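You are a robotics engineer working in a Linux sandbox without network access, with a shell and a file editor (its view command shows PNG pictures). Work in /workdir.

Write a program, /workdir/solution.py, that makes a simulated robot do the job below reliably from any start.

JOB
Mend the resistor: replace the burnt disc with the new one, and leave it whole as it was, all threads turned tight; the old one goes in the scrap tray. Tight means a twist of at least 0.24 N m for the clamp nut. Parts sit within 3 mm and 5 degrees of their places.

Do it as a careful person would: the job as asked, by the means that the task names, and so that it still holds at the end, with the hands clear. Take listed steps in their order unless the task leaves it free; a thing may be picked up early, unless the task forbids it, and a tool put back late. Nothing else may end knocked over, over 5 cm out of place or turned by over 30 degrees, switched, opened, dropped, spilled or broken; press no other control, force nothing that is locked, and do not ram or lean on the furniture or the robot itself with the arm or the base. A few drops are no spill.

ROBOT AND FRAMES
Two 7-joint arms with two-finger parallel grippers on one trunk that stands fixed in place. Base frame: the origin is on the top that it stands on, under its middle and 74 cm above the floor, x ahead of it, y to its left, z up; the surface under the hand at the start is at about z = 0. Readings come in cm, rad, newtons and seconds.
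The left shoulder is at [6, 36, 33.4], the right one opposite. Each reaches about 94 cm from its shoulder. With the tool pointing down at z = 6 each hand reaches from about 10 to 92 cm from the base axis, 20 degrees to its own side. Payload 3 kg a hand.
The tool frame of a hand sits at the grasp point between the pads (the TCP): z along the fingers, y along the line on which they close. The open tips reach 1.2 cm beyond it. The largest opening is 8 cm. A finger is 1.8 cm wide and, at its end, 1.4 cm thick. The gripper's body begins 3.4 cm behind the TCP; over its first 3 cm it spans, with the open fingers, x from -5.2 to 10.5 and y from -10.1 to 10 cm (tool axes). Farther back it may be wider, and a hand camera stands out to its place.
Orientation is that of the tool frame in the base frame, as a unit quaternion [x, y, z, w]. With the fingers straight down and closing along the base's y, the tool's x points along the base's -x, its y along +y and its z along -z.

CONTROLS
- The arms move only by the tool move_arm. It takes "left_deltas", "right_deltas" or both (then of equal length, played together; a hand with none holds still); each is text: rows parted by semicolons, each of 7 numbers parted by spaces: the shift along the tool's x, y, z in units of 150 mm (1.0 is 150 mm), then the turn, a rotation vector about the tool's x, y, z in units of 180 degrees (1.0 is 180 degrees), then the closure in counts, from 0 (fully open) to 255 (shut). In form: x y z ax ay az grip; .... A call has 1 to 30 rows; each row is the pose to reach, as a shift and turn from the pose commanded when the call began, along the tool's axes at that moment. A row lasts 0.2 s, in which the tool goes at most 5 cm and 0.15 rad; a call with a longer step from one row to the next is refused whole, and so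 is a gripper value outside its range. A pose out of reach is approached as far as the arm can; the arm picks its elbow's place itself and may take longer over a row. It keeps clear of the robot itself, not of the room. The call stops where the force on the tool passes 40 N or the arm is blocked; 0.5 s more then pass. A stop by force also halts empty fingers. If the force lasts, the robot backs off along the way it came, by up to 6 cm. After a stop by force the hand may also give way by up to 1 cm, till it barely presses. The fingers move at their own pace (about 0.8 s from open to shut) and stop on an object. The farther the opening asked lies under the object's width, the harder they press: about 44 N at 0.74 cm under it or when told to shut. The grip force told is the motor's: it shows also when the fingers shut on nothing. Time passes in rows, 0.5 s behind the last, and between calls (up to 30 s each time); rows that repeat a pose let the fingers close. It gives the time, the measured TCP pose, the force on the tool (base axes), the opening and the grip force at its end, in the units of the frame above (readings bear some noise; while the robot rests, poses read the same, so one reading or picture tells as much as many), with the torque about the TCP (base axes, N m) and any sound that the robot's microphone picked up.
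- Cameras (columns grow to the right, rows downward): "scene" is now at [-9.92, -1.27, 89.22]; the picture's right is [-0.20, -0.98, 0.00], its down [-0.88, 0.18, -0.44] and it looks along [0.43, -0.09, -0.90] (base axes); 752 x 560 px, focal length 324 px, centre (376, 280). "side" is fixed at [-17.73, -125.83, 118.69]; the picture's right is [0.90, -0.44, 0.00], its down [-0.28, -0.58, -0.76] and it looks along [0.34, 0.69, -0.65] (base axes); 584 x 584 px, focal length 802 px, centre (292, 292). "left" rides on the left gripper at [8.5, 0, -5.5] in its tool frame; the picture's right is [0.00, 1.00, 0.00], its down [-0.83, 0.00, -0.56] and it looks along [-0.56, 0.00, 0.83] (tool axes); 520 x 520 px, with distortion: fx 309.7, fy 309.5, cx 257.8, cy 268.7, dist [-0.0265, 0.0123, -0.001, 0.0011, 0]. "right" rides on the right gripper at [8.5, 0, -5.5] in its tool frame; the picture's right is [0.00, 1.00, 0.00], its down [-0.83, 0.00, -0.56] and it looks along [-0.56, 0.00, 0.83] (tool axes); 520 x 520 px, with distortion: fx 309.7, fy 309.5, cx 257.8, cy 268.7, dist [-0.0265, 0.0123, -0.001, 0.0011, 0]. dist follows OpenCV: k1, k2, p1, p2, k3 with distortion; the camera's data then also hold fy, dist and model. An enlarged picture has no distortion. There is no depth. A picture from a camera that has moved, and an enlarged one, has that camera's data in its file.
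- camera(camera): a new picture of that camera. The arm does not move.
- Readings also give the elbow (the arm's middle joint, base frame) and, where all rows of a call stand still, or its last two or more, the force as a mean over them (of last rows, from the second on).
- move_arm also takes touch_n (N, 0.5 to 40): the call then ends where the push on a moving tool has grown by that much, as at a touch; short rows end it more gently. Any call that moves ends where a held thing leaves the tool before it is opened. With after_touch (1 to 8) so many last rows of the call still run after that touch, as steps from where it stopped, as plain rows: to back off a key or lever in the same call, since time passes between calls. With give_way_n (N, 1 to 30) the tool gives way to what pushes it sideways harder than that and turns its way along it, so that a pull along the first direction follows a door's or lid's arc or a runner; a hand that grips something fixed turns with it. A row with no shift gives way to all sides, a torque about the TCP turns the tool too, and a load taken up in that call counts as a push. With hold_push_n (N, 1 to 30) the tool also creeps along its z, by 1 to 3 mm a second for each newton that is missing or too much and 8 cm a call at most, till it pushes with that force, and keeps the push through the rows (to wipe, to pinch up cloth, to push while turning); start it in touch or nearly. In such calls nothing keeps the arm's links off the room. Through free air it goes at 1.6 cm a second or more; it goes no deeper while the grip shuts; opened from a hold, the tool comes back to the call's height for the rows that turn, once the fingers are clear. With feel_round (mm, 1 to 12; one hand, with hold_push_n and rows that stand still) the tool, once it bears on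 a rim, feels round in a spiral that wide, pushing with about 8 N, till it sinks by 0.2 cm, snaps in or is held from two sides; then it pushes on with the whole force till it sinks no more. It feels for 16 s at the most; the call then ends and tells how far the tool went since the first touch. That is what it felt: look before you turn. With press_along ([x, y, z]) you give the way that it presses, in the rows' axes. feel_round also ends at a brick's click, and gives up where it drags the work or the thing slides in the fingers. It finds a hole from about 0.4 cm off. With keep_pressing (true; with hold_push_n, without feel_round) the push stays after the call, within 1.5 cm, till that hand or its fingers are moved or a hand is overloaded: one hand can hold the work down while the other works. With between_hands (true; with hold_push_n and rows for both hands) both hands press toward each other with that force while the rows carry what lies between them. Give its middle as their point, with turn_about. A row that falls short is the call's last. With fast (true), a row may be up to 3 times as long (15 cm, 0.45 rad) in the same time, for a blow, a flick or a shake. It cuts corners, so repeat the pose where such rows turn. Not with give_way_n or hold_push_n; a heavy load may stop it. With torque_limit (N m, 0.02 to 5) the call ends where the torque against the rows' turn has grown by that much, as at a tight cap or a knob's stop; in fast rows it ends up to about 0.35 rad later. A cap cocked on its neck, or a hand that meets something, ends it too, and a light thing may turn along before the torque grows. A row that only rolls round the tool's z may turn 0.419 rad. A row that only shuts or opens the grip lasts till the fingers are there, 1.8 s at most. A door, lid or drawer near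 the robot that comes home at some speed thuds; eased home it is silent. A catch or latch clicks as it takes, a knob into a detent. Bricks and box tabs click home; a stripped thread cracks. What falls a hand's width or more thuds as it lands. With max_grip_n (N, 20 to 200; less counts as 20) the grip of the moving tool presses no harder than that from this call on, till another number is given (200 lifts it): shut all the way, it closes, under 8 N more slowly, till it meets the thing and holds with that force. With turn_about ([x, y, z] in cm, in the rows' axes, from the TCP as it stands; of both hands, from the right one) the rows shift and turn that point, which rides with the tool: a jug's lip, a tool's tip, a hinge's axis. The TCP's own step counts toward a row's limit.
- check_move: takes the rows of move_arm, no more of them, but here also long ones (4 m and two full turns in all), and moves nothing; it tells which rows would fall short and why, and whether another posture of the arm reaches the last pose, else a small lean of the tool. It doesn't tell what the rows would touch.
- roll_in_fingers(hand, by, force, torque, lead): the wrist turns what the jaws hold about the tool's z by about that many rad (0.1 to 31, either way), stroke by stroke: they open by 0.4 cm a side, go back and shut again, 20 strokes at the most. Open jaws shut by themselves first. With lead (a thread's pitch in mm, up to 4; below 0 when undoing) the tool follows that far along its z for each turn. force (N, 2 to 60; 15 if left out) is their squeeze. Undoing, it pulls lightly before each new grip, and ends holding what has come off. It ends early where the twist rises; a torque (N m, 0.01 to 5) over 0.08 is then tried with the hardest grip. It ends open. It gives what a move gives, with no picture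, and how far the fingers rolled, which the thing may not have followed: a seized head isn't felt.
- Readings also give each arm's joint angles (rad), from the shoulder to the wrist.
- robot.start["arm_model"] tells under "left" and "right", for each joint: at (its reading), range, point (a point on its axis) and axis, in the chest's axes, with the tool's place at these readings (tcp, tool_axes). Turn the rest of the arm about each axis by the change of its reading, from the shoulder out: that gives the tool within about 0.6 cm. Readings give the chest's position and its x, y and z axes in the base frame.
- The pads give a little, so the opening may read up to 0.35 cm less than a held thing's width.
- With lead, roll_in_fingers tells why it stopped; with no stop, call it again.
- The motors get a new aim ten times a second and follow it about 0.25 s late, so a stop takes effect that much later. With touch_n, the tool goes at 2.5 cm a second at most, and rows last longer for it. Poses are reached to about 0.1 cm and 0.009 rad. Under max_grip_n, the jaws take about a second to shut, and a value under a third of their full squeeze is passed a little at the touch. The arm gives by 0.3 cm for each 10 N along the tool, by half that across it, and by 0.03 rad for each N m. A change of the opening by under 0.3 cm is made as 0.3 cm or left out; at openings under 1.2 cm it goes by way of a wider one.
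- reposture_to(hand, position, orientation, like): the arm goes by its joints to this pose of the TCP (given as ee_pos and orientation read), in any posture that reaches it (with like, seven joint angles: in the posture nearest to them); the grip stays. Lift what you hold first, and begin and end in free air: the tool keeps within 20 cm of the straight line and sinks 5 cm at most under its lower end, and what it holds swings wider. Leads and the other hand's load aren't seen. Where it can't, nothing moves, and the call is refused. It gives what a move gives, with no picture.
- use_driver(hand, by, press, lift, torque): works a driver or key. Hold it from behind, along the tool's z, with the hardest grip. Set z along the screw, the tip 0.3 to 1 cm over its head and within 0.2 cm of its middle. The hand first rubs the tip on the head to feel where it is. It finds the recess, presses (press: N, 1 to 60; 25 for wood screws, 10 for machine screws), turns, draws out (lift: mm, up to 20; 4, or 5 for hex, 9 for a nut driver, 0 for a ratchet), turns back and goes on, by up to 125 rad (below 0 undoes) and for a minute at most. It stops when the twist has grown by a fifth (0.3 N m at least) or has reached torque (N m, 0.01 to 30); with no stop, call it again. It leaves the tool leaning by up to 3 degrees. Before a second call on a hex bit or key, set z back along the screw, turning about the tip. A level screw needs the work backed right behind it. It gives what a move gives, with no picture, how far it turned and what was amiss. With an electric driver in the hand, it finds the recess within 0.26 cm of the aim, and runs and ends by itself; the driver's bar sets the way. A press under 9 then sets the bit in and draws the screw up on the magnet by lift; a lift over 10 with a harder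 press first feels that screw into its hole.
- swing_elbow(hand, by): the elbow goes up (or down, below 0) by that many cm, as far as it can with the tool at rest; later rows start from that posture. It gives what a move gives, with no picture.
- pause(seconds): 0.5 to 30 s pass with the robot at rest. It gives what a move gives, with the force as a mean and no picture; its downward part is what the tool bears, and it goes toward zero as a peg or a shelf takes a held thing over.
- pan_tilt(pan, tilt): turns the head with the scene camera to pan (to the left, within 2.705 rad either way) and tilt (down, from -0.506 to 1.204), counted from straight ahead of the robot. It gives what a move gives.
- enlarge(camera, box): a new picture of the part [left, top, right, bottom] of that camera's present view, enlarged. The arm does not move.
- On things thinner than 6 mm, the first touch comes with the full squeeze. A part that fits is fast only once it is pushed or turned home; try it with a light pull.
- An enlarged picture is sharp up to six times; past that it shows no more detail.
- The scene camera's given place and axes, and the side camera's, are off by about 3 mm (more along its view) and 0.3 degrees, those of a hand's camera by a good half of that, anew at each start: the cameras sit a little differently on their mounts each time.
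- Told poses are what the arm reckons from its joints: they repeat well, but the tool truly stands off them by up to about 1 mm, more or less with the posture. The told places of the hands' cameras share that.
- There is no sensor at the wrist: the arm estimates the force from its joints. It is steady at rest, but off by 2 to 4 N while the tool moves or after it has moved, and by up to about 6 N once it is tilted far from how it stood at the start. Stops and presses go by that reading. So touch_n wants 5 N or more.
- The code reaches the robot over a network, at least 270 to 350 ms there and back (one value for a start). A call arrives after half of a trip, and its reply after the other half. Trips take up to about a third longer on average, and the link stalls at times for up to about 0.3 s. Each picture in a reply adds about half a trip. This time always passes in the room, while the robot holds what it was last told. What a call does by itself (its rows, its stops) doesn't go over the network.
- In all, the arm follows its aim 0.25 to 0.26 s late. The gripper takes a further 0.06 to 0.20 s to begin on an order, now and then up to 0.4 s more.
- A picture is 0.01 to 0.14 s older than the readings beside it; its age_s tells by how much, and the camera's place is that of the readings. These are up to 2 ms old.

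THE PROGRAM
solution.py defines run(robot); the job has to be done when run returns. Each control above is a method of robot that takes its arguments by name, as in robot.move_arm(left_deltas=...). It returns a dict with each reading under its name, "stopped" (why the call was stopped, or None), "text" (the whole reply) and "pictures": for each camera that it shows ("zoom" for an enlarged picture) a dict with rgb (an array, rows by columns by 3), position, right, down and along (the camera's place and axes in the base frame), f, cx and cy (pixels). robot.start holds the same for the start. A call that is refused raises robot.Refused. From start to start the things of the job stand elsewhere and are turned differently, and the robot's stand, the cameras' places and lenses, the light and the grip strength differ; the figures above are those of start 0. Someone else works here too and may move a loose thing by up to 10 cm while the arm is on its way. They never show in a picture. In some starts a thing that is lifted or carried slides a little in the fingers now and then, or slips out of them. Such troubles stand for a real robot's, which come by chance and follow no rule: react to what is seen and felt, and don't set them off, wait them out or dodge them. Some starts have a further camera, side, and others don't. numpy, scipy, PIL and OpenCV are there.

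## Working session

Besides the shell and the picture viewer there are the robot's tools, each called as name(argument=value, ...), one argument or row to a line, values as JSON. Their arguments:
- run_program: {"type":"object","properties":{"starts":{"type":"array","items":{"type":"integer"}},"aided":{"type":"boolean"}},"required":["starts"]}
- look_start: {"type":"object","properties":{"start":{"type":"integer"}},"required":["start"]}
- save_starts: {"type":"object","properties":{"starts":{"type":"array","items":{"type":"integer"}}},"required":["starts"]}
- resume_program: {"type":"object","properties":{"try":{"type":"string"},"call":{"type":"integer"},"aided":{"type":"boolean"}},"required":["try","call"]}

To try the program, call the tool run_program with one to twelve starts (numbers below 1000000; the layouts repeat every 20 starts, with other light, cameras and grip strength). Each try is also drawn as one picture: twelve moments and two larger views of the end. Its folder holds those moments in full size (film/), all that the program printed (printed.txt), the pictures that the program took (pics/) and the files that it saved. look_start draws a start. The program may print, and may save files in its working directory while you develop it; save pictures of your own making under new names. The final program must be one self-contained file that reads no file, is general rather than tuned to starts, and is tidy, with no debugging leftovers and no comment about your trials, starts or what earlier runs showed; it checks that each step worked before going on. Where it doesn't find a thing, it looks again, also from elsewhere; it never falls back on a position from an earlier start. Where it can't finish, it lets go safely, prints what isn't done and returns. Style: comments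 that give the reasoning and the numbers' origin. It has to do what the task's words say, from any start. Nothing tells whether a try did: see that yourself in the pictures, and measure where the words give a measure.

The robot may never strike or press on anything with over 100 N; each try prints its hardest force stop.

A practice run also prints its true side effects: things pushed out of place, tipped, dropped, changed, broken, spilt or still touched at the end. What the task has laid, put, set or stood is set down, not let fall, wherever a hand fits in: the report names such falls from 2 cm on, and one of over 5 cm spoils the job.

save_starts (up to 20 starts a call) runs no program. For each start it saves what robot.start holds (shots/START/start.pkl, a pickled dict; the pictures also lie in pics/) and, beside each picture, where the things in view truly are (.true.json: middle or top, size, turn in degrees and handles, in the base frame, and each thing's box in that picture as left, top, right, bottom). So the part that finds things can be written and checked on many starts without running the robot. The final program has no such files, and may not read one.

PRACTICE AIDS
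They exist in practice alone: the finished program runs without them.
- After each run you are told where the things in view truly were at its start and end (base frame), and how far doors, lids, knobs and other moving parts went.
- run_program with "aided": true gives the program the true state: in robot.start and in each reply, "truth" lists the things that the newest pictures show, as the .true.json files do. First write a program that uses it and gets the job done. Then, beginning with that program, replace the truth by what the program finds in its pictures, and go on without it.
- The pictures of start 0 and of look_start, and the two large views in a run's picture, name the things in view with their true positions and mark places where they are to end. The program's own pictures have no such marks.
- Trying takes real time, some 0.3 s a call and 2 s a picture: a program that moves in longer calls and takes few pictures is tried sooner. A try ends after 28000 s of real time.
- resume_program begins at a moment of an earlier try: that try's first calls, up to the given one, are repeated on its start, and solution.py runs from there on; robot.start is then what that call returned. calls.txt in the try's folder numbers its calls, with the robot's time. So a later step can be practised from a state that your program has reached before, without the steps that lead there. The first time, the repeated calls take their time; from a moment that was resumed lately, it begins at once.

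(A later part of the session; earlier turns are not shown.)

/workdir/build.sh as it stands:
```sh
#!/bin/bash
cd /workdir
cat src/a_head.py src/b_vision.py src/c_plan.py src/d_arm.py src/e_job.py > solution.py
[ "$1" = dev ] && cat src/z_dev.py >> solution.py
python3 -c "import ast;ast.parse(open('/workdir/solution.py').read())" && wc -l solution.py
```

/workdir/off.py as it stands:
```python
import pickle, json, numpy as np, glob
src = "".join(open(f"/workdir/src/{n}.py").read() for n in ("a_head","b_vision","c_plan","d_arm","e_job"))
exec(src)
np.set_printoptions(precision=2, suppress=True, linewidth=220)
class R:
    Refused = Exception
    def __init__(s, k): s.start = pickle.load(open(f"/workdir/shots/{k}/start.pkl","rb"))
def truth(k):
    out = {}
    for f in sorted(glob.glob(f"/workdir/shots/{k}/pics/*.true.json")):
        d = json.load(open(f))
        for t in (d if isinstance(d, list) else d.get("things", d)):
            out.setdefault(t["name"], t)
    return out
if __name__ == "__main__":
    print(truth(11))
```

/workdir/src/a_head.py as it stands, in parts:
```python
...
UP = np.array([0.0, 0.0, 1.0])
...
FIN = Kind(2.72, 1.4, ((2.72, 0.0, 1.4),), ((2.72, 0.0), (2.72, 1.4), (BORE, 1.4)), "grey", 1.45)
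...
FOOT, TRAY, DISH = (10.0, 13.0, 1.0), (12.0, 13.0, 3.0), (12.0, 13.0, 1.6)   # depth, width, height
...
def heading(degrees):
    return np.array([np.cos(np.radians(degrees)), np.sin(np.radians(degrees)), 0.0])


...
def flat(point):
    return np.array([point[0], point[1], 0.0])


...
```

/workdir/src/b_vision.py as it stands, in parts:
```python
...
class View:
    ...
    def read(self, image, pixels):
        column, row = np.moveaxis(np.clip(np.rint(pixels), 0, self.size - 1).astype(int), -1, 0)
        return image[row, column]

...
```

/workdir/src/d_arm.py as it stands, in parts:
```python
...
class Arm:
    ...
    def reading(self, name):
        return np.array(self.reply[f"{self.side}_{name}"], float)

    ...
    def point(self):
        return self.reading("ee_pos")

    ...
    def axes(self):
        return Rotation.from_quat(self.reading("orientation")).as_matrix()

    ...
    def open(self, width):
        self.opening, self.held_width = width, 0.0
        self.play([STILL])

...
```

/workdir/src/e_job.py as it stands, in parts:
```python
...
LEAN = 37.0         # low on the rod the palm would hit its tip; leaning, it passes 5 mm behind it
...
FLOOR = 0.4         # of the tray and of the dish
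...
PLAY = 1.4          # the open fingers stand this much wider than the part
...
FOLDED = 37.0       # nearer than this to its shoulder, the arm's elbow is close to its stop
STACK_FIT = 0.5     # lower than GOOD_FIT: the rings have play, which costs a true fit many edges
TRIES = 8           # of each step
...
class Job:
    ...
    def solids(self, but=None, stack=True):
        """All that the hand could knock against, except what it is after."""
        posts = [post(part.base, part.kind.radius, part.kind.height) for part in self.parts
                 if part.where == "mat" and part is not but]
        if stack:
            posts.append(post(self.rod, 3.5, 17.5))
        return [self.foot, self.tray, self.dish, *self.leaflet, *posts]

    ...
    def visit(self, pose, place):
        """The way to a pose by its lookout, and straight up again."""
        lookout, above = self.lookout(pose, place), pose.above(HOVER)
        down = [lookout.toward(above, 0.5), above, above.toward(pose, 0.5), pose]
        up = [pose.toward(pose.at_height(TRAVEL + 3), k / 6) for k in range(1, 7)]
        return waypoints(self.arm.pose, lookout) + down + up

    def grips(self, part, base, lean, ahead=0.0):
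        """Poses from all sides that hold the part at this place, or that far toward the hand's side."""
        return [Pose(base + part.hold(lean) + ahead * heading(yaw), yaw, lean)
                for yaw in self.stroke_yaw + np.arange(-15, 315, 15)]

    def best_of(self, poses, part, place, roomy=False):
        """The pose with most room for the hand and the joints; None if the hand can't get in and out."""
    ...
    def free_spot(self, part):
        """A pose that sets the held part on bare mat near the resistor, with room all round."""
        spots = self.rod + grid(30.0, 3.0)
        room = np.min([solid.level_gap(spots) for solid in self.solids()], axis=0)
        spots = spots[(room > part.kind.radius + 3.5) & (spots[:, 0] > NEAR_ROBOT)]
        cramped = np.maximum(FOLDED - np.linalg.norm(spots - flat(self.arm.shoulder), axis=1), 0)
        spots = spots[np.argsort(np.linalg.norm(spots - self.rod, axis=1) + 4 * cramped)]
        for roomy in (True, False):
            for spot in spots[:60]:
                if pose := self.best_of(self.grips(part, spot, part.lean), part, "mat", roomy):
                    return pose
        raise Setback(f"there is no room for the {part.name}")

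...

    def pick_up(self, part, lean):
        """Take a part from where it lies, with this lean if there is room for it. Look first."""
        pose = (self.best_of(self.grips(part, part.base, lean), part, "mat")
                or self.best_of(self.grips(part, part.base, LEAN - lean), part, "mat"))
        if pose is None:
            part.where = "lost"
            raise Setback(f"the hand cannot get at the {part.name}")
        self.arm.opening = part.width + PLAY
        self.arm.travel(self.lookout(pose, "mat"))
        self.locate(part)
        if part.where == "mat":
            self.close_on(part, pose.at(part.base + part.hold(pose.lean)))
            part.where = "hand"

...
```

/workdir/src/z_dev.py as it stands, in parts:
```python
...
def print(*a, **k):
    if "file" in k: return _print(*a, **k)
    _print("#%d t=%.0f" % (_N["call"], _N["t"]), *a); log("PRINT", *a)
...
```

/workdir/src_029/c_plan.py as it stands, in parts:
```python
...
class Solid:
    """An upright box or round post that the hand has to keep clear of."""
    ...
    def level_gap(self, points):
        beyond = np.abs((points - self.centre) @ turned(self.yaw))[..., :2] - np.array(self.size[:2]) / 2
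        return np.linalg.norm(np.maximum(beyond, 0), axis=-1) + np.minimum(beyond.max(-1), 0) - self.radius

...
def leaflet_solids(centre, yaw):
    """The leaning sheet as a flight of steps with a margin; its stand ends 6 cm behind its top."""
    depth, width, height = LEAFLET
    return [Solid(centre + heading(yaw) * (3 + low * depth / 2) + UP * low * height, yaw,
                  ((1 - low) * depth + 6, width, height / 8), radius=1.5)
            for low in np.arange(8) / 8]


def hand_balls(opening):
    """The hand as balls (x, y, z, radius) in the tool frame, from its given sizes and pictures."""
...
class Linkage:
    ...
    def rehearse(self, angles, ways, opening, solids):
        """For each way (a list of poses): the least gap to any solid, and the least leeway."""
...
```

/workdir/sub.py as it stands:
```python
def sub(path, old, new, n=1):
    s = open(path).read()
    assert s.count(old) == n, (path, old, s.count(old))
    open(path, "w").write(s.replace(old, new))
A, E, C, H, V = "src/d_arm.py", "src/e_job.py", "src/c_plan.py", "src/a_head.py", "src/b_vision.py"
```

```bash
cd /workdir && ls shots | tr '\n' ' '; cat > t_mc.py <<'EOF'
from off import *
import re, sys, time
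rng=np.random.default_rng(0)
def ok_zone(p):
    return np.hypot(p[0]-6,p[1]-36)>17.5 and np.hypot(p[0]-6,p[1]+36)>16 and np.hypot(p[0],p[1])>7
tot=bad=0; why={}
for k in range(20):
    r=R(k); job=Job(r); T=truth(k)
    def place(n):
        t=T[n]; return np.array([*t["centre"][:2],0.]), t["yaw"]+90
    try:
        job.rod=np.array([*T["clamp nut"]["centre"][:2],0.]); job.foot=Solid(job.rod,0,FOOT)
        job.tray=Solid(job.rod+[2,-29,0],0,TRAY,hollow=True)
        nd=np.array([*T["new disc"]["centre"][:2],0.]); job.dish=Solid(nd,T["spares dish"]["yaw"]+90 if "spares dish" in T else 0,DISH,hollow=True)
        job.leaflet=leaflet_solids(*place("leaflet")); job.new_disc.base=nd+FLOOR*UP
    except KeyError as e: print(k,'missing',e); continue
    arm=job.arm
    def can_follow(poses):
        p=min(poses,key=lambda q:q.point[2]); balls=hand_balls(6.8); c=p.point+balls[:,:3]@p.axes.T
        return all((np.hypot(c[:,0]-x,c[:,1]-y)-balls[:,3]).min()>rr for x,y,rr in ((0,0,4),(6,36,11),(6,-36,9)))
    arm.can_follow=can_follow
    parked=job.stack[::-1][:4]; out=[]
    for part in parked:
        part.where="hand"; part.lean=LEAN if part.kind is FIN else 0.0
        pose=job.free_spot(part); part.where,part.base="mat",flat(pose.point)
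    job.new_disc.where="rod"
    for part in parked[::-1]:
        home=part.base; n=b=0
        for _ in range(60):
            if n==12: break
            p=home+rng.uniform(6,10)*heading(rng.uniform(0,360))
            if min(Solid(s.centre,s.yaw,s.size,s.radius).level_gap(p) for s in job.solids(but=part) if s.centre[2]<1)<part.kind.radius+0.5: continue
            n+=1; part.base=p
            good=ok_zone(p) and (job.best_of(job.grips(part,p,LEAN),part,"mat") or job.best_of(job.grips(part,p,0.0),part,"mat"))
            if not good:
                b+=1; w="zone" if not ok_zone(p) else "far" if np.hypot(p[0]-6,p[1]+36)>76 else "solids"; why[w]=why.get(w,0)+1
        part.where="rod"; tot+=n; bad+=b; out.append("%s %d/%d"%(home[:2].round(0),b,n))
    print(k,job.rod[:2],nd[:2].round(0),*out,flush=True)
print(bad,tot,why)
EOF
time python3 t_mc.py
```

```text
0 1 10 11 12 13 14 15 16 17 18 19 2 3 4 5 6 7 8 9 0 [31.  -5.5] [34. 28.] [40.  6.] 1/12 [28. 10.] 0/12 [19.  4.] 1/12 [ 43. -12.] 3/12
1 [ 31.  -10.5] [21.  7.] [ 46. -38.] 3/12 [31. 20.] 0/12 [40. 14.] 0/12 [34.  8.] 0/12
2 [26.  -5.5] [19. 23.] [35. 22.] 0/12 [41. 16.] 3/12 [32. 12.] 0/12 [20. 10.] 0/12
3 [31.  -5.5] [22. 13.] [19. -2.] 0/12 [34. 22.] 0/12 [43. 12.] 0/12 [34. 12.] 0/12
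4 [31.  -0.5] [26. 25.] [40. 12.] 3/12 [ 40. -12.] 0/12 [22. 12.] 0/12 [19.  2.] 0/12
5 [31.  -0.5] [28. 30.] [31. 14.] 0/12 [22. 12.] 0/12 [43. -6.] 3/12 [19.  2.] 0/12
6 [31.   4.5] [42. 26.] [31. 20.] 0/12 [19. 14.] 0/12 [37. -8.] 1/12 [19.  4.] 0/12
7 [26.  -0.5] [23. 16.] [44. 24.] 0/12 [26. 30.] 5/12 [35. 24.] 0/12 [38. 14.] 0/12
8 [26.   4.5] [26. 23.] [41. 26.] 0/12 [41. 16.] 0/12 [35. -8.] 0/12 [38.  2.] 0/12
9 [26.  -0.5] [26. 20.] [ 35. -12.] 1/12 [47. 24.] 4/12 [38. 26.] 0/12 [38. 18.] 3/12
10 [31.  -0.5] [22. 29.] [31. 14.] 0/12 [22. 12.] 0/12 [43. -6.] 2/12 [19.  2.] 0/12
11 [31.  -5.5] [20. 21.] [19. -2.] 0/12 [43. 10.] 0/12 [34. 12.] 0/12 [22.  6.] 0/12
12 [31.  -5.5] [35. 18.] [43.  0.] 0/12 [25. 10.] 0/12 [19.  4.] 0/12 [ 43. -12.] 3/12
13 [26.   4.5] [35. 36.] [35. 16.] 3/12 [26. 22.] 4/12 [17. 16.] 2/12 [38. -2.] 4/12
14 [31.  -0.5] [23. 26.] [37. 24.] 0/12 [ 40. -12.] 1/12 [22. 12.] 0/12 [19.  2.] 0/12
15 [31.  -0.5] [41. 26.] [43.  6.] 0/12 [22. 12.] 0/12 [43. -6.] 0/12 [19.  2.] 0/12
16 [31.  -5.5] [30. 22.] [19. -2.] 0/12 [43. 10.] 1/12 [22.  6.] 0/12 [ 43. -12.] 6/12
17 [31.  -5.5] [27. 24.] [19. -2.] 0/12 [43. 18.] 0/12 [37. 12.] 0/12 [22.  6.] 1/12
18 [31.  -0.5] [24. 30.] [31. 14.] 0/12 [22. 12.] 0/12 [ 40. -12.] 0/12 [19.  2.] 0/12
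19 [21.   4.5] [23. 32.] [33. 10.] 0/12 [36. -8.] 0/12 [33. 20.] 0/12 [33.  2.] 1/12
59 960 {'solids': 47, 'zone': 11, 'far': 1}
real	3m44.340s
user	3m42.221s
sys	0m0.257s
```

```bash
cd /workdir && python3 - <<'EOF'
s=open('t_mc.py').read()
s=s.replace("for k in range(20):","for k in (0,1,2,4,5,9,13,16):")
s=s.replace('''why[w]=why.get(w,0)+1''','''why[w]=why.get(w,0)+1
                if w=="solids":
                    res=[]
                    for lean in (0.,18.,LEAN):
                        ways=[job.visit(q,"mat") for q in job.grips(part,p,lean)]
                        g,l=arm.linkage.rehearse(arm.reading("joint angles"),ways,part.width+PLAY,job.solids(but=part))
                        res.append(round(float(np.max(np.where(l>0,g,-9))),1))
                    print("   ",part.name,p[:2].round(0),"leaflet %.1f foot %.1f dish %.1f tray %.1f"%tuple(s.level_gap(p) for s in (job.leaflet[0],job.foot,job.dish,job.tray)),res)''')
open('t_mc2.py','w').write(s)
EOF
time python3 t_mc2.py
```

```text
    upper fin [46.  1.] leaflet 3.3 foot 10.1 dish 21.4 tray 30.3 [-0.9, -0.8, -0.6]
    pressure plate [23. -5.] leaflet 26.7 foot 2.8 dish 27.2 tray 23.2 [-0.7, -0.5, -0.3]
    clamp nut [43. -4.] leaflet 6.5 foot 7.4 dish 26.6 tray 23.9 [-0.3, 0.2, -1.7]
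    clamp nut [44. -2.] leaflet 5.2 foot 8.4 dish 24.4 tray 26.5 [-1.3, 0.1, -1.0]
    clamp nut [41. -5.] leaflet 8.5 foot 5.5 dish 27.1 tray 22.9 [-1.7, 0.3, -1.0]
0 [31.  -5.5] [34. 28.] [40.  6.] 1/12 [28. 10.] 0/12 [19.  4.] 1/12 [ 43. -12.] 3/12
    upper fin [ 55. -34.] leaflet 4.8 foot 25.4 dish 44.6 tray 15.8 [-0.7, -2.4, -0.0]
    upper fin [ 43. -29.] leaflet 3.7 foot 13.8 dish 33.7 tray 5.4 [-0.1, 1.2, -0.4]
    upper fin [ 53. -33.] leaflet 4.0 foot 23.4 dish 42.8 tray 13.9 [-1.5, -2.0, -0.6]
1 [ 31.  -10.5] [21.  7.] [ 46. -38.] 3/12 [31. 20.] 0/12 [40. 14.] 0/12 [34.  8.] 0/12
    top disc [49. 15.] leaflet 8.4 foot 22.5 dish 23.4 tray 45.5 [-0.5, -0.7, -0.8]
    top disc [48. 10.] leaflet 3.8 foot 19.6 dish 23.8 tray 40.9 [-2.3, -2.9, -1.4]
    top disc [41.  9.] leaflet 3.8 foot 12.5 dish 17.5 tray 37.2 [-1.1, 0.3, -0.1]
2 [26.  -5.5] [19. 23.] [35. 22.] 0/12 [41. 16.] 3/12 [32. 12.] 0/12 [20. 10.] 0/12
    upper fin [43.  4.] leaflet 4.1 foot 7.2 dish 17.9 tray 27.5 [-1.8, -0.8, -1.6]
    upper fin [41.  5.] leaflet 6.4 foot 4.9 dish 15.7 tray 28.4 [-2.0, 0.2, -1.0]
    upper fin [41.  4.] leaflet 6.2 foot 5.1 dish 17.0 tray 26.9 [-1.8, -0.1, -1.8]
    upper fin [41.  4.] leaflet 6.8 foot 4.6 dish 16.8 tray 26.8 [-1.8, -0.1, -1.4]
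    top disc [39. -3.] leaflet 8.4 foot 3.4 dish 22.7 tray 19.8 [-0.1, 0.3, -1.0]
    top disc [39. -4.] leaflet 8.7 foot 3.2 dish 23.3 tray 19.1 [-0.1, 0.7, -1.0]
    top disc [39. -3.] leaflet 9.1 foot 2.8 dish 22.4 tray 19.9 [-0.5, -0.1, -0.7]
4 [31.  -0.5] [26. 25.] [40. 12.] 4/12 [ 40. -12.] 3/12 [22. 12.] 0/12 [19.  2.] 0/12
    upper fin [38.  8.] leaflet 8.5 foot 3.3 dish 15.4 tray 31.5 [-3.3, 0.5, -0.1]
    pressure plate [43.  3.] leaflet 5.3 foot 6.5 dish 22.1 tray 26.1 [-1.4, -0.1, -2.2]
    pressure plate [39.  1.] leaflet 8.9 foot 3.4 dish 23.4 tray 23.5 [-2.3, -0.6, -0.5]
5 [31.  -0.5] [28. 30.] [31. 14.] 1/12 [22. 12.] 0/12 [43. -6.] 2/12 [19.  2.] 0/12
    upper fin [ 38. -19.] leaflet 3.7 foot 13.8 dish 32.5 tray 5.9 [-0.3, -0.7, -0.2]
    upper fin [37. -4.] leaflet 4.5 foot 6.0 dish 17.9 tray 19.1 [-0.8, -0.7, -2.0]
    top disc [54. 17.] leaflet 5.6 foot 25.6 dish 21.6 tray 44.8 [-3.6, -2.4, -0.7]
    top disc [49. 16.] leaflet 4.7 foot 21.1 dish 17.0 tray 42.1 [-1.9, -1.8, -0.7]
    top disc [48. 14.] leaflet 2.8 foot 18.7 dish 15.3 tray 39.7 [-2.4, -2.0, -1.4]
    top disc [53. 16.] leaflet 4.7 foot 24.3 dish 20.6 tray 43.5 [-3.0, -2.3, -0.8]
    top disc [45. 15.] leaflet 3.6 foot 16.4 dish 12.3 tray 39.4 [-1.6, -0.6, -0.2]
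    clamp nut [47. 18.] leaflet 6.9 foot 19.8 dish 14.1 tray 43.1 [-0.5, -0.1, -0.6]
    clamp nut [39.  9.] leaflet 2.3 foot 8.5 dish 7.8 tray 32.2 [-1.3, -1.0, -0.5]
    clamp nut [46. 14.] leaflet 2.9 foot 17.2 dish 13.6 tray 39.2 [-1.9, -1.6, -0.9]
9 [26.  -0.5] [26. 20.] [ 35. -12.] 2/12 [47. 24.] 6/12 [38. 26.] 0/12 [38. 18.] 3/12
    upper fin [40.  8.] leaflet 5.8 foot 8.5 dish 21.9 tray 26.6 [-0.7, 0.9, -0.3]
    upper fin [38.  8.] leaflet 7.7 foot 6.7 dish 21.8 tray 26.4 [-0.6, 1.3, -0.3]
    clamp nut [34.  5.] leaflet 11.1 foot 2.9 dish 24.8 tray 23.2 [-1.7, -0.4, -0.1]
    clamp nut [42.  3.] leaflet 2.6 foot 11.2 dish 27.0 tray 22.5 [-0.8, -1.5, -1.1]
    clamp nut [42.  3.] leaflet 2.8 foot 11.0 dish 26.5 tray 22.9 [-0.8, -1.5, -0.9]
    clamp nut [38.  8.] leaflet 7.0 foot 7.4 dish 22.2 tray 26.1 [-0.5, 1.0, -0.8]
13 [26.   4.5] [35. 36.] [35. 16.] 2/12 [26. 22.] 3/12 [17. 16.] 5/12 [38. -2.] 4/12
    clamp nut [38. -5.] leaflet 12.9 foot 2.4 dish 21.3 tray 22.6 [-2.4, -1.0, -0.4]
    clamp nut [48. -4.] leaflet 3.0 foot 12.3 dish 25.3 tray 25.7 [-0.8, -1.4, -0.1]
    clamp nut [46. -5.] leaflet 5.6 foot 9.7 dish 24.4 tray 24.4 [-0.5, 0.7, -0.4]
16 [31.  -5.5] [30. 22.] [19. -2.] 0/12 [43. 10.] 0/12 [22.  6.] 0/12 [ 43. -12.] 3/12
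49 384 {'solids': 40, 'far': 1, 'zone': 8}
real	1m54.576s
user	1m53.895s
sys	0m0.152s
```

```bash
cd /workdir && python3 - <<'EOF'
from sub import *
sub(E, '''        cramped = np.maximum(FOLDED - np.linalg.norm(spots - flat(self.arm.shoulder), axis=1), 0)
        spots = spots[np.argsort(np.linalg.norm(spots - self.rod, axis=1) + 4 * cramped)]
''', '''        # Best where the hand would still get at it after somebody has pushed it aside.
        own, other = (np.linalg.norm(spots - flat(arm.shoulder), axis=1) for arm in (self.arm, self.idle_arm))
        lacks = [FOLDED - own, own + PUSHED - STRETCHED, PUSHED + 17 - other,
                 PUSHED + 7 - self.leaflet[0].level_gap(spots)]
        cramped = np.maximum(lacks, 0).sum(axis=0)
        spots = spots[np.argsort(np.linalg.norm(spots - self.rod, axis=1) + 4 * cramped)]
''')
sub(E, '''STACK_FIT =''', '''STRETCHED = 82.0    # farther than this from its shoulder, even the leaning hand does not get
PUSHED = 10.0       # how far somebody may move a loose thing
STACK_FIT =''')
sub(E, '''        pose = (self.best_of(self.grips(part, part.base, lean), part, "mat")
                or self.best_of(self.grips(part, part.base, LEAN - lean), part, "mat"))
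        if pose is None:
''', '''        for lean in (wanted_lean, LEAN - wanted_lean, LEAN / 2):
            if pose := self.best_of(self.grips(part, part.base, lean), part, "mat"):
                break
        else:
''')
sub(E, "def pick_up(self, part, lean):", "def pick_up(self, part, wanted_lean):")
s=open('t_mc.py').read()
s=s.replace('''or job.best_of(job.grips(part,p,0.0),part,"mat"))''','''or job.best_of(job.grips(part,p,0.0),part,"mat") or job.best_of(job.grips(part,p,LEAN/2),part,"mat"))''')
s=s.replace("for k in range(20):","for k in range(int(sys.argv[1]),20,2):")
open('t_mc.py','w').write(s)
EOF
(OMP_NUM_THREADS=1 python3 t_mc.py 0 > /tmp/m0.txt &  OMP_NUM_THREADS=1 python3 t_mc.py 1 > /tmp/m1.txt; wait); cat /tmp/m0.txt /tmp/m1.txt
```

```text
0 [31.  -5.5] [34. 28.] [19. 16.] 3/12 [34. 12.] 0/12 [25. 10.] 0/12 [19.  4.] 0/12
2 [26.  -5.5] [19. 23.] [29. 10.] 0/12 [38. 24.] 0/12 [32. 18.] 0/12 [20. 10.] 0/12
4 [31.  -0.5] [26. 25.] [ 19. -10.] 0/12 [ 40. -12.] 1/12 [22. 12.] 0/12 [19.  2.] 0/12
6 [31.   4.5] [42. 26.] [22. -8.] 0/12 [19. 14.] 0/12 [28. 20.] 0/12 [19.  4.] 0/12
8 [26.   4.5] [26. 23.] [38. 10.] 0/12 [38. 22.] 0/12 [38.  2.] 0/12 [35. -8.] 0/12
10 [31.  -0.5] [22. 29.] [ 34. -16.] 0/12 [34. 18.] 0/12 [22. 12.] 0/12 [19.  2.] 0/12
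12 [31.  -5.5] [35. 18.] [19. -2.] 0/12 [46. 24.] 0/12 [22. 16.] 1/12 [22.  6.] 0/12
14 [31.  -0.5] [23. 26.] [ 19. -10.] 0/12 [ 40. -12.] 1/12 [22. 12.] 0/12 [19.  2.] 0/12
16 [31.  -5.5] [30. 22.] [ 34. -20.] 0/12 [40. 12.] 0/12 [22. 12.] 0/12 [19.  4.] 0/12
18 [31.  -0.5] [24. 30.] [ 19. -10.] 0/12 [31. 18.] 0/12 [22. 12.] 0/12 [19.  2.] 0/12
6 480 {'zone': 4, 'solids': 2}
1 [ 31.  -10.5] [21.  7.] [40.  2.] 5/12 [ 46. -40.] 2/12 [34.  8.] 0/12 [31. 20.] 0/12
3 [31.  -5.5] [22. 13.] [19. -2.] 0/12 [40. 24.] 0/12 [31. 24.] 0/12 [34. 12.] 0/12
5 [31.  -0.5] [28. 30.] [31. 14.] 0/12 [ 40. -12.] 0/12 [22. 12.] 0/12 [19.  2.] 0/12
7 [26.  -0.5] [23. 16.] [41. 14.] 0/12 [26. 30.] 7/12 [35. 20.] 0/12 [35. 30.] 0/12
9 [26.  -0.5] [26. 20.] [53. 30.] 1/12 [41. 18.] 5/12 [47. 24.] 5/12 [38. 26.] 0/12
11 [31.  -5.5] [20. 21.] [19. -2.] 0/12 [34. 22.] 0/12 [34. 12.] 0/12 [22.  6.] 0/12
13 [26.   4.5] [35. 36.] [ 29. -10.] 0/12 [35. 22.] 0/12 [17. 16.] 2/12 [26. 22.] 4/12
15 [31.  -0.5] [41. 26.] [ 37. -16.] 0/12 [28. 18.] 0/12 [22. 12.] 0/12 [19.  2.] 0/12
17 [31.  -5.5] [27. 24.] [19. -2.] 0/12 [37. 12.] 0/12 [40. 24.] 0/12 [22.  6.] 0/12
19 [21.   4.5] [23. 32.] [ 24. -10.] 0/12 [36. -8.] 0/12 [33. 20.] 0/12 [33.  2.] 0/12
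31 480 {'solids': 16, 'zone': 13, 'far': 2}
```

```bash
cd /workdir && python3 - <<'EOF'
from sub import *
sub(E, '''        # Best where the hand would still get at it after somebody has pushed it aside.
        own, other = (np.linalg.norm(spots - flat(arm.shoulder), axis=1) for arm in (self.arm, self.idle_arm))
        lacks = [FOLDED - own, own + PUSHED - STRETCHED, PUSHED + 17 - other,
                 PUSHED + 7 - self.leaflet[0].level_gap(spots)]
''', '''        # Best where the hand still gets at it after somebody has pushed it aside. For that it has
        # to be 17 cm from the other arm's column and 7 cm from the leaflet.
        own, other = (np.linalg.norm(spots - flat(arm.shoulder), axis=1)
                      for arm in (self.arm, self.idle_arm))
        lacks = [FOLDED - own, own + PUSHED - STRETCHED,
                 17 + PUSHED - other, 7 + PUSHED - self.leaflet[0].level_gap(spots)]
''')
EOF
./build.sh dev
```

```text
1403 solution.py
```

run_program(
  starts=[35,33,41,47,49,53,39,36,44,55,50,40],
  aided=true,
)

```text
start 35: the program ran to its end; ended at 538 s after 295 calls; force stops 0; side effects: none; picture: runs/034_start35/film.png
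truly, at the start (base frame, cm): blue disc middle [31.0, -0.5, 6.1], turned -90.0 degrees; cooling fin middle [31.0, -0.5, 7.9], turned -90.0 degrees; new disc middle [41.3, 26.5, 1.5], turned -1.0 degrees; cooling fin middle [31.0, -0.5, 11.5], turned -90.0 degrees; blue disc middle [31.0, -0.5, 13.3], turned -90.0 degrees; brass pressure plate middle [31.0, -0.5, 15.0], turned -90.0 degrees; clamp nut middle [31.0, -0.5, 16.5], turned -90.0 degrees; burnt disc middle [31.0, -0.5, 9.7], turned -90.0 degrees; pulse scrap top [33.0, -29.5, 0.4], turned -90.0 degrees; leaflet middle [61.9, -7.2, 13.3], turned -89.0 degrees; spares dish middle [41.3, 26.5, 0.8], turned -91.0 degrees
truly, at the end (base frame, cm): blue disc middle [31.1, -0.5, 6.1], turned -91.0 degrees; cooling fin middle [31.1, -0.5, 7.9], turned -91.0 degrees; new disc middle [31.1, -0.4, 9.7], turned -3.0 degrees; cooling fin middle [31.1, -0.5, 11.5], turned 149.0 degrees; blue disc middle [31.2, -0.5, 13.3], turned -91.0 degrees; brass pressure plate middle [31.2, -0.5, 15.0], turned -76.0 degrees; clamp nut middle [31.1, -0.5, 16.5], turned 111.0 degrees; burnt disc middle [33.1, -29.7, 1.5], turned -88.0 degrees; pulse scrap top [33.0, -29.5, 0.4], turned -90.0 degrees
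#295 t=537 The resistor is mended, and the burnt disc is in the scrap tray.
#295 t=537 end

start 33: the program ran to its end; ended at 612 s after 370 calls; force stops 0; side effects: none; picture: runs/034_start33/film.png
truly, at the start (base frame, cm): blue disc middle [26.0, 4.5, 6.1], turned -90.0 degrees; cooling fin middle [26.0, 4.5, 7.9], turned -90.0 degrees; new disc middle [34.8, 36.5, 1.5], turned -1.0 degrees; cooling fin middle [26.0, 4.5, 11.5], turned -90.0 degrees; blue disc middle [26.0, 4.5, 13.3], turned -90.0 degrees; brass pressure plate middle [26.0, 4.5, 15.0], turned -90.0 degrees; clamp nut middle [26.0, 4.5, 16.5], turned -90.0 degrees; burnt disc middle [26.0, 4.5, 9.7], turned -90.0 degrees; pulse scrap top [28.0, -24.5, 0.4], turned -90.0 degrees; leaflet middle [52.6, -1.1, 13.3], turned -97.0 degrees; spares dish middle [34.8, 36.5, 0.8], turned -91.0 degrees
truly, at the end (base frame, cm): blue disc middle [26.1, 4.5, 6.1], turned 63.0 degrees; cooling fin middle [26.1, 4.5, 7.9], turned 63.0 degrees; new disc middle [26.1, 4.6, 9.7], turned -13.0 degrees; cooling fin middle [26.1, 4.5, 11.5], turned -132.0 degrees; blue disc middle [26.1, 4.5, 13.3], turned 64.0 degrees; brass pressure plate middle [26.1, 4.5, 15.0], turned 77.0 degrees; clamp nut middle [26.1, 4.5, 16.5], turned -55.0 degrees; burnt disc middle [27.8, -24.6, 1.5], turned -30.0 degrees; pulse scrap top [28.0, -24.5, 0.4], turned -90.0 degrees
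#370 t=612 The resistor is mended, and the burnt disc is in the scrap tray.
#370 t=612 end

start 41: the program ran to its end; ended at 574 s after 278 calls; force stops 0; side effects: none; picture: runs/034_start41/film.png
truly, at the start (base frame, cm): blue disc middle [31.0, -10.5, 6.1], turned -90.0 degrees; cooling fin middle [31.0, -10.5, 7.9], turned -90.0 degrees; new disc middle [20.8, 7.2, 1.5], turned -10.0 degrees; cooling fin middle [31.0, -10.5, 11.5], turned -90.0 degrees; blue disc middle [31.0, -10.5, 13.3], turned -90.0 degrees; brass pressure plate middle [31.0, -10.5, 15.0], turned -90.0 degrees; clamp nut middle [31.0, -10.5, 16.5], turned -90.0 degrees; burnt disc middle [31.0, -10.5, 9.7], turned -90.0 degrees; pulse scrap top [33.0, -39.5, 0.4], turned -90.0 degrees; leaflet middle [54.8, -6.7, 13.3], turned -91.0 degrees; scrap tray middle [33.0, -39.5, 1.5], turned -90.0 degrees
truly, at the end (base frame, cm): blue disc middle [30.9, -10.4, 6.1], turned -90.0 degrees; cooling fin middle [30.9, -10.4, 7.9], turned -90.0 degrees; new disc middle [30.9, -10.4, 9.7], turned -11.0 degrees; cooling fin middle [30.9, -10.4, 11.5], turned 44.0 degrees; blue disc middle [31.0, -10.4, 13.3], turned 89.0 degrees; brass pressure plate middle [30.9, -10.4, 15.0], turned 170.0 degrees; clamp nut middle [31.0, -10.4, 16.5], turned -100.0 degrees; burnt disc middle [32.6, -39.7, 1.5], turned -120.0 degrees; pulse scrap top [33.0, -39.5, 0.4], turned -90.0 degrees
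#278 t=574 The resistor is mended, and the burnt disc is in the scrap tray.
#278 t=574 end

start 47: the program ran to its end; ended at 555 s after 284 calls; force stops 0; side effects: none; picture: runs/034_start47/film.png
truly, at the start (base frame, cm): blue disc middle [26.0, -0.5, 6.1], turned -90.0 degrees; cooling fin middle [26.0, -0.5, 7.9], turned -90.0 degrees; new disc middle [23.2, 16.5, 1.5], turned -25.0 degrees; cooling fin middle [26.0, -0.5, 11.5], turned -90.0 degrees; blue disc middle [26.0, -0.5, 13.3], turned -90.0 degrees; brass pressure plate middle [26.0, -0.5, 15.0], turned -90.0 degrees; clamp nut middle [26.0, -0.5, 16.5], turned -90.0 degrees; burnt disc middle [26.0, -0.5, 9.7], turned -90.0 degrees; pulse scrap top [28.0, -29.5, 0.4], turned -90.0 degrees; leaflet middle [51.6, -3.3, 13.3], turned -105.0 degrees
truly, at the end (base frame, cm): blue disc middle [25.4, -0.1, 6.1], turned -89.0 degrees; cooling fin middle [25.4, -0.1, 7.9], turned -89.0 degrees; new disc middle [25.4, -0.1, 9.7], turned -24.0 degrees; cooling fin middle [25.4, -0.1, 11.5], turned -89.0 degrees; blue disc middle [25.5, -0.1, 13.3], turned -119.0 degrees; brass pressure plate middle [25.5, -0.1, 15.0], turned -113.0 degrees; clamp nut middle [25.4, -0.1, 16.5], turned 179.0 degrees; burnt disc middle [28.0, -29.4, 1.5], turned 180.0 degrees; pulse scrap top [28.0, -29.5, 0.4], turned -90.0 degrees
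#284 t=555 The resistor is mended, and the burnt disc is in the scrap tray.
#284 t=555 end

start 49: the program ran to its end; ended at 531 s after 293 calls; force stops 0; side effects: none; picture: runs/034_start49/film.png
truly, at the start (base frame, cm): blue disc middle [26.0, -0.5, 6.1], turned -90.0 degrees; cooling fin middle [26.0, -0.5, 7.9], turned -90.0 degrees; new disc middle [26.5, 19.7, 1.5], turned -20.0 degrees; cooling fin middle [26.0, -0.5, 11.5], turned -90.0 degrees; blue disc middle [26.0, -0.5, 13.3], turned -90.0 degrees; brass pressure plate middle [26.0, -0.5, 15.0], turned -90.0 degrees; clamp nut middle [26.0, -0.5, 16.5], turned -90.0 degrees; burnt disc middle [26.0, -0.5, 9.7], turned -90.0 degrees; pulse scrap top [28.0, -29.5, 0.4], turned -90.0 degrees; leaflet middle [49.9, -11.1, 13.3], turned -89.0 degrees; scrap tray middle [28.0, -29.5, 1.5], turned -90.0 degrees
truly, at the end (base frame, cm): blue disc middle [25.7, -0.5, 6.1], turned -113.0 degrees; cooling fin middle [25.7, -0.4, 7.9], turned -113.0 degrees; new disc middle [25.7, -0.5, 9.7], turned -46.0 degrees; cooling fin middle [25.7, -0.5, 11.5], turned -113.0 degrees; blue disc middle [25.6, -0.5, 13.3], turned -99.0 degrees; brass pressure plate middle [25.7, -0.4, 15.0], turned -119.0 degrees; clamp nut middle [25.7, -0.5, 16.5], turned -149.0 degrees; burnt disc middle [27.8, -29.9, 1.5], turned -180.0 degrees; pulse scrap top [28.0, -29.5, 0.4], turned -90.0 degrees
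#165 t=300 Setback: the top disc is not where it was.
#293 t=531 The resistor is mended, and the burnt disc is in the scrap tray.
#293 t=531 end

start 53: the program ran to its end; ended at 604 s after 378 calls; force stops 0; side effects: none; picture: runs/034_start53/film.png
truly, at the start (base frame, cm): blue disc middle [26.0, 4.5, 6.1], turned -90.0 degrees; cooling fin middle [26.0, 4.5, 7.9], turned -90.0 degrees; new disc middle [34.8, 36.5, 1.5], turned -1.0 degrees; cooling fin middle [26.0, 4.5, 11.5], turned -90.0 degrees; blue disc middle [26.0, 4.5, 13.3], turned -90.0 degrees; brass pressure plate middle [26.0, 4.5, 15.0], turned -90.0 degrees; clamp nut middle [26.0, 4.5, 16.5], turned -90.0 degrees; burnt disc middle [26.0, 4.5, 9.7], turned -90.0 degrees; pulse scrap top [28.0, -24.5, 0.4], turned -90.0 degrees; leaflet middle [52.6, -1.1, 13.3], turned -97.0 degrees; spares dish middle [34.8, 36.5, 0.8], turned -91.0 degrees
truly, at the end (base frame, cm): blue disc middle [25.8, 4.9, 6.1], turned -85.0 degrees; cooling fin middle [25.8, 4.9, 7.9], turned -85.0 degrees; new disc middle [25.8, 4.8, 9.7], turned -20.0 degrees; cooling fin middle [25.9, 4.8, 11.5], turned 79.0 degrees; blue disc middle [25.8, 4.8, 13.3], turned -85.0 degrees; brass pressure plate middle [25.8, 4.9, 15.0], turned -66.0 degrees; clamp nut middle [25.8, 4.9, 16.5], turned -16.0 degrees; burnt disc middle [27.8, -23.0, 1.5], turned -142.0 degrees; pulse scrap top [28.0, -24.5, 0.4], turned -90.0 degrees
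#292 t=417 Setback: the clamp nut is not where it was.
#378 t=604 The resistor is mended, and the burnt disc is in the scrap tray.
#378 t=604 end

start 39: the program ran to its end; ended at 545 s after 283 calls; force stops 0; side effects: none; picture: runs/034_start39/film.png
truly, at the start (base frame, cm): blue disc middle [21.0, 4.5, 6.1], turned -90.0 degrees; cooling fin middle [21.0, 4.5, 7.9], turned -90.0 degrees; new disc middle [23.0, 32.2, 1.5], turned -32.0 degrees; cooling fin middle [21.0, 4.5, 11.5], turned -90.0 degrees; blue disc middle [21.0, 4.5, 13.3], turned -90.0 degrees; brass pressure plate middle [21.0, 4.5, 15.0], turned -90.0 degrees; clamp nut middle [21.0, 4.5, 16.5], turned -90.0 degrees; burnt disc middle [21.0, 4.5, 9.7], turned -90.0 degrees; pulse scrap top [23.0, -24.5, 0.4], turned -90.0 degrees; leaflet middle [51.5, 6.4, 13.3], turned -90.0 degrees
truly, at the end (base frame, cm): blue disc middle [20.9, 4.5, 6.1], turned -98.0 degrees; cooling fin middle [20.9, 4.4, 7.9], turned -98.0 degrees; new disc middle [20.9, 4.5, 9.7], turned -40.0 degrees; cooling fin middle [20.9, 4.5, 11.5], turned -129.0 degrees; blue disc middle [20.9, 4.5, 13.3], turned -20.0 degrees; brass pressure plate middle [20.9, 4.4, 15.0], turned 69.0 degrees; clamp nut middle [20.9, 4.5, 16.5], turned -100.0 degrees; burnt disc middle [22.8, -24.2, 1.5], turned -45.0 degrees; pulse scrap top [23.0, -24.5, 0.4], turned -90.0 degrees
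#283 t=544 The resistor is mended, and the burnt disc is in the scrap tray.
#283 t=544 end

start 36: the program ran to its end; ended at 550 s after 303 calls; force stops 0; side effects: none; picture: runs/034_start36/film.png
truly, at the start (base frame, cm): blue disc middle [31.0, -5.5, 6.1], turned -90.0 degrees; cooling fin middle [31.0, -5.5, 7.9], turned -90.0 degrees; new disc middle [30.1, 22.1, 1.5], turned 31.0 degrees; cooling fin middle [31.0, -5.5, 11.5], turned -90.0 degrees; blue disc middle [31.0, -5.5, 13.3], turned -90.0 degrees; brass pressure plate middle [31.0, -5.5, 15.0], turned -90.0 degrees; clamp nut middle [31.0, -5.5, 16.5], turned -90.0 degrees; burnt disc middle [31.0, -5.5, 9.7], turned -90.0 degrees; pulse scrap top [33.0, -34.5, 0.4], turned -90.0 degrees; leaflet middle [59.5, -9.2, 13.3], turned -91.0 degrees; scrap tray middle [33.0, -34.5, 1.5], turned -90.0 degrees
truly, at the end (base frame, cm): blue disc middle [30.9, -5.5, 6.1], turned -90.0 degrees; cooling fin middle [30.9, -5.5, 7.9], turned -90.0 degrees; new disc middle [31.0, -5.5, 9.7], turned 31.0 degrees; cooling fin middle [30.9, -5.5, 11.5], turned 165.0 degrees; blue disc middle [30.9, -5.5, 13.3], turned -95.0 degrees; brass pressure plate middle [30.9, -5.5, 15.0], turned -96.0 degrees; clamp nut middle [31.0, -5.5, 16.5], turned -129.0 degrees; burnt disc middle [34.0, -34.3, 1.5], turned -104.0 degrees; pulse scrap top [33.0, -34.5, 0.4], turned -90.0 degrees
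#303 t=550 The resistor is mended, and the burnt disc is in the scrap tray.
#303 t=550 end

start 44: the program ran to its end; ended at 591 s after 309 calls; force stops 0; side effects: none; picture: runs/034_start44/film.png
truly, at the start (base frame, cm): blue disc middle [31.0, -0.5, 6.1], turned -90.0 degrees; cooling fin middle [31.0, -0.5, 7.9], turned -90.0 degrees; new disc middle [26.2, 24.8, 1.5], turned -33.0 degrees; cooling fin middle [31.0, -0.5, 11.5], turned -90.0 degrees; blue disc middle [31.0, -0.5, 13.3], turned -90.0 degrees; brass pressure plate middle [31.0, -0.5, 15.0], turned -90.0 degrees; clamp nut middle [31.0, -0.5, 16.5], turned -90.0 degrees; burnt disc middle [31.0, -0.5, 9.7], turned -90.0 degrees; pulse scrap top [33.0, -29.5, 0.4], turned -90.0 degrees; leaflet middle [55.8, 1.8, 13.3], turned -86.0 degrees; scrap tray middle [33.0, -29.5, 1.5], turned -90.0 degrees; resistor foot middle [31.0, -0.5, 8.5], turned -90.0 degrees
truly, at the end (base frame, cm): blue disc middle [31.0, -0.5, 6.1], turned -90.0 degrees; cooling fin middle [31.0, -0.5, 7.9], turned -90.0 degrees; new disc middle [31.0, -0.5, 9.7], turned -35.0 degrees; cooling fin middle [31.0, -0.5, 11.5], turned -90.0 degrees; blue disc middle [31.0, -0.5, 13.3], turned -120.0 degrees; brass pressure plate middle [31.1, -0.5, 15.0], turned -76.0 degrees; clamp nut middle [31.0, -0.5, 16.5], turned 18.0 degrees; burnt disc middle [32.8, -29.4, 1.5], turned -149.0 degrees; pulse scrap top [33.0, -29.5, 0.4], turned -90.0 degrees
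#285 t=546 Setback: the nut is not down on the plate.
#309 t=591 The resistor is mended, and the burnt disc is in the scrap tray.
#309 t=591 end

start 55: the program ran to its end; ended at 593 s after 342 calls; force stops 0; side effects: none; picture: runs/034_start55/film.png
truly, at the start (base frame, cm): blue disc middle [31.0, -0.5, 6.1], turned -90.0 degrees; cooling fin middle [31.0, -0.5, 7.9], turned -90.0 degrees; new disc middle [41.3, 26.5, 1.5], turned -1.0 degrees; cooling fin middle [31.0, -0.5, 11.5], turned -90.0 degrees; blue disc middle [31.0, -0.5, 13.3], turned -90.0 degrees; brass pressure plate middle [31.0, -0.5, 15.0], turned -90.0 degrees; clamp nut middle [31.0, -0.5, 16.5], turned -90.0 degrees; burnt disc middle [31.0, -0.5, 9.7], turned -90.0 degrees; pulse scrap top [33.0, -29.5, 0.4], turned -90.0 degrees; leaflet middle [61.9, -7.2, 13.3], turned -89.0 degrees; spares dish middle [41.3, 26.5, 0.8], turned -91.0 degrees; scrap tray middle [33.0, -29.5, 1.5], turned -90.0 degrees; resistor foot middle [31.0, -0.5, 8.5], turned -90.0 degrees
truly, at the end (base frame, cm): blue disc middle [30.9, -0.6, 6.1], turned -104.0 degrees; cooling fin middle [30.9, -0.6, 7.9], turned -104.0 degrees; new disc middle [30.9, -0.7, 9.7], turned -15.0 degrees; cooling fin middle [30.8, -0.6, 11.5], turned 136.0 degrees; blue disc middle [30.9, -0.7, 13.3], turned -103.0 degrees; brass pressure plate middle [30.9, -0.5, 15.0], turned -91.0 degrees; clamp nut middle [30.9, -0.6, 16.5], turned 153.0 degrees; burnt disc middle [32.7, -29.6, 1.5], turned -60.0 degrees; pulse scrap top [33.0, -29.5, 0.4], turned -90.0 degrees
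#187 t=325 Setback: the fingers did not get round the pressure plate.
#195 t=340 Setback: the pressure plate is not where it was.
#342 t=593 The resistor is mended, and the burnt disc is in the scrap tray.
#342 t=593 end

start 50: the program ran to its end; ended at 500 s after 278 calls; force stops 0; side effects: none; picture: runs/034_start50/film.png
truly, at the start (base frame, cm): blue disc middle [31.0, -0.5, 6.1], turned -90.0 degrees; cooling fin middle [31.0, -0.5, 7.9], turned -90.0 degrees; new disc middle [22.3, 28.9, 1.5], turned -30.0 degrees; cooling fin middle [31.0, -0.5, 11.5], turned -90.0 degrees; blue disc middle [31.0, -0.5, 13.3], turned -90.0 degrees; brass pressure plate middle [31.0, -0.5, 15.0], turned -90.0 degrees; clamp nut middle [31.0, -0.5, 16.5], turned -90.0 degrees; burnt disc middle [31.0, -0.5, 9.7], turned -90.0 degrees; pulse scrap top [33.0, -29.5, 0.4], turned -90.0 degrees; leaflet middle [57.8, 4.7, 13.3], turned -83.0 degrees; resistor foot middle [31.0, -0.5, 8.5], turned -90.0 degrees
truly, at the end (base frame, cm): blue disc middle [30.9, -0.2, 6.1], turned -91.0 degrees; cooling fin middle [30.9, -0.2, 7.9], turned -91.0 degrees; new disc middle [30.9, -0.3, 9.7], turned -33.0 degrees; cooling fin middle [30.9, -0.2, 11.5], turned 149.0 degrees; blue disc middle [30.9, -0.3, 13.3], turned -90.0 degrees; brass pressure plate middle [30.9, -0.2, 15.0], turned -75.0 degrees; clamp nut middle [30.9, -0.2, 16.5], turned 146.0 degrees; burnt disc middle [33.0, -29.3, 1.5], turned -73.0 degrees; pulse scrap top [33.0, -29.5, 0.4], turned -90.0 degrees
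#278 t=500 The resistor is mended, and the burnt disc is in the scrap tray.
#278 t=500 end

start 40: the program ran to its end; ended at 555 s after 305 calls; force stops 0; side effects: none; picture: runs/034_start40/film.png
truly, at the start (base frame, cm): blue disc middle [31.0, -5.5, 6.1], turned -90.0 degrees; cooling fin middle [31.0, -5.5, 7.9], turned -90.0 degrees; new disc middle [33.5, 28.3, 1.5], turned 18.0 degrees; cooling fin middle [31.0, -5.5, 11.5], turned -90.0 degrees; blue disc middle [31.0, -5.5, 13.3], turned -90.0 degrees; brass pressure plate middle [31.0, -5.5, 15.0], turned -90.0 degrees; clamp nut middle [31.0, -5.5, 16.5], turned -90.0 degrees; burnt disc middle [31.0, -5.5, 9.7], turned -90.0 degrees; pulse scrap top [33.0, -34.5, 0.4], turned -90.0 degrees; leaflet middle [58.9, -15.3, 13.3], turned -86.0 degrees
truly, at the end (base frame, cm): blue disc middle [31.1, -5.6, 6.1], turned -90.0 degrees; cooling fin middle [31.1, -5.6, 7.9], turned -90.0 degrees; new disc middle [31.1, -5.7, 9.7], turned 17.0 degrees; cooling fin middle [31.0, -5.6, 11.5], turned 27.0 degrees; blue disc middle [31.0, -5.6, 13.3], turned -91.0 degrees; brass pressure plate middle [31.0, -5.6, 15.0], turned -106.0 degrees; clamp nut middle [31.0, -5.6, 16.5], turned 111.0 degrees; burnt disc middle [34.6, -34.4, 1.5], turned -60.0 degrees; pulse scrap top [33.0, -34.5, 0.4], turned -90.0 degrees
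#106 t=206 Setback: the arm was stopped (stopped in row 3 (right hand): the arm was blocked; the commanded pose is now the measured one).
#161 t=302 Setback: the fingers did not get round the upper fin.
#169 t=318 Setback: the upper fin is not where it was.
#305 t=555 The resistor is mended, and the burnt disc is in the scrap tray.
#305 t=555 end
```

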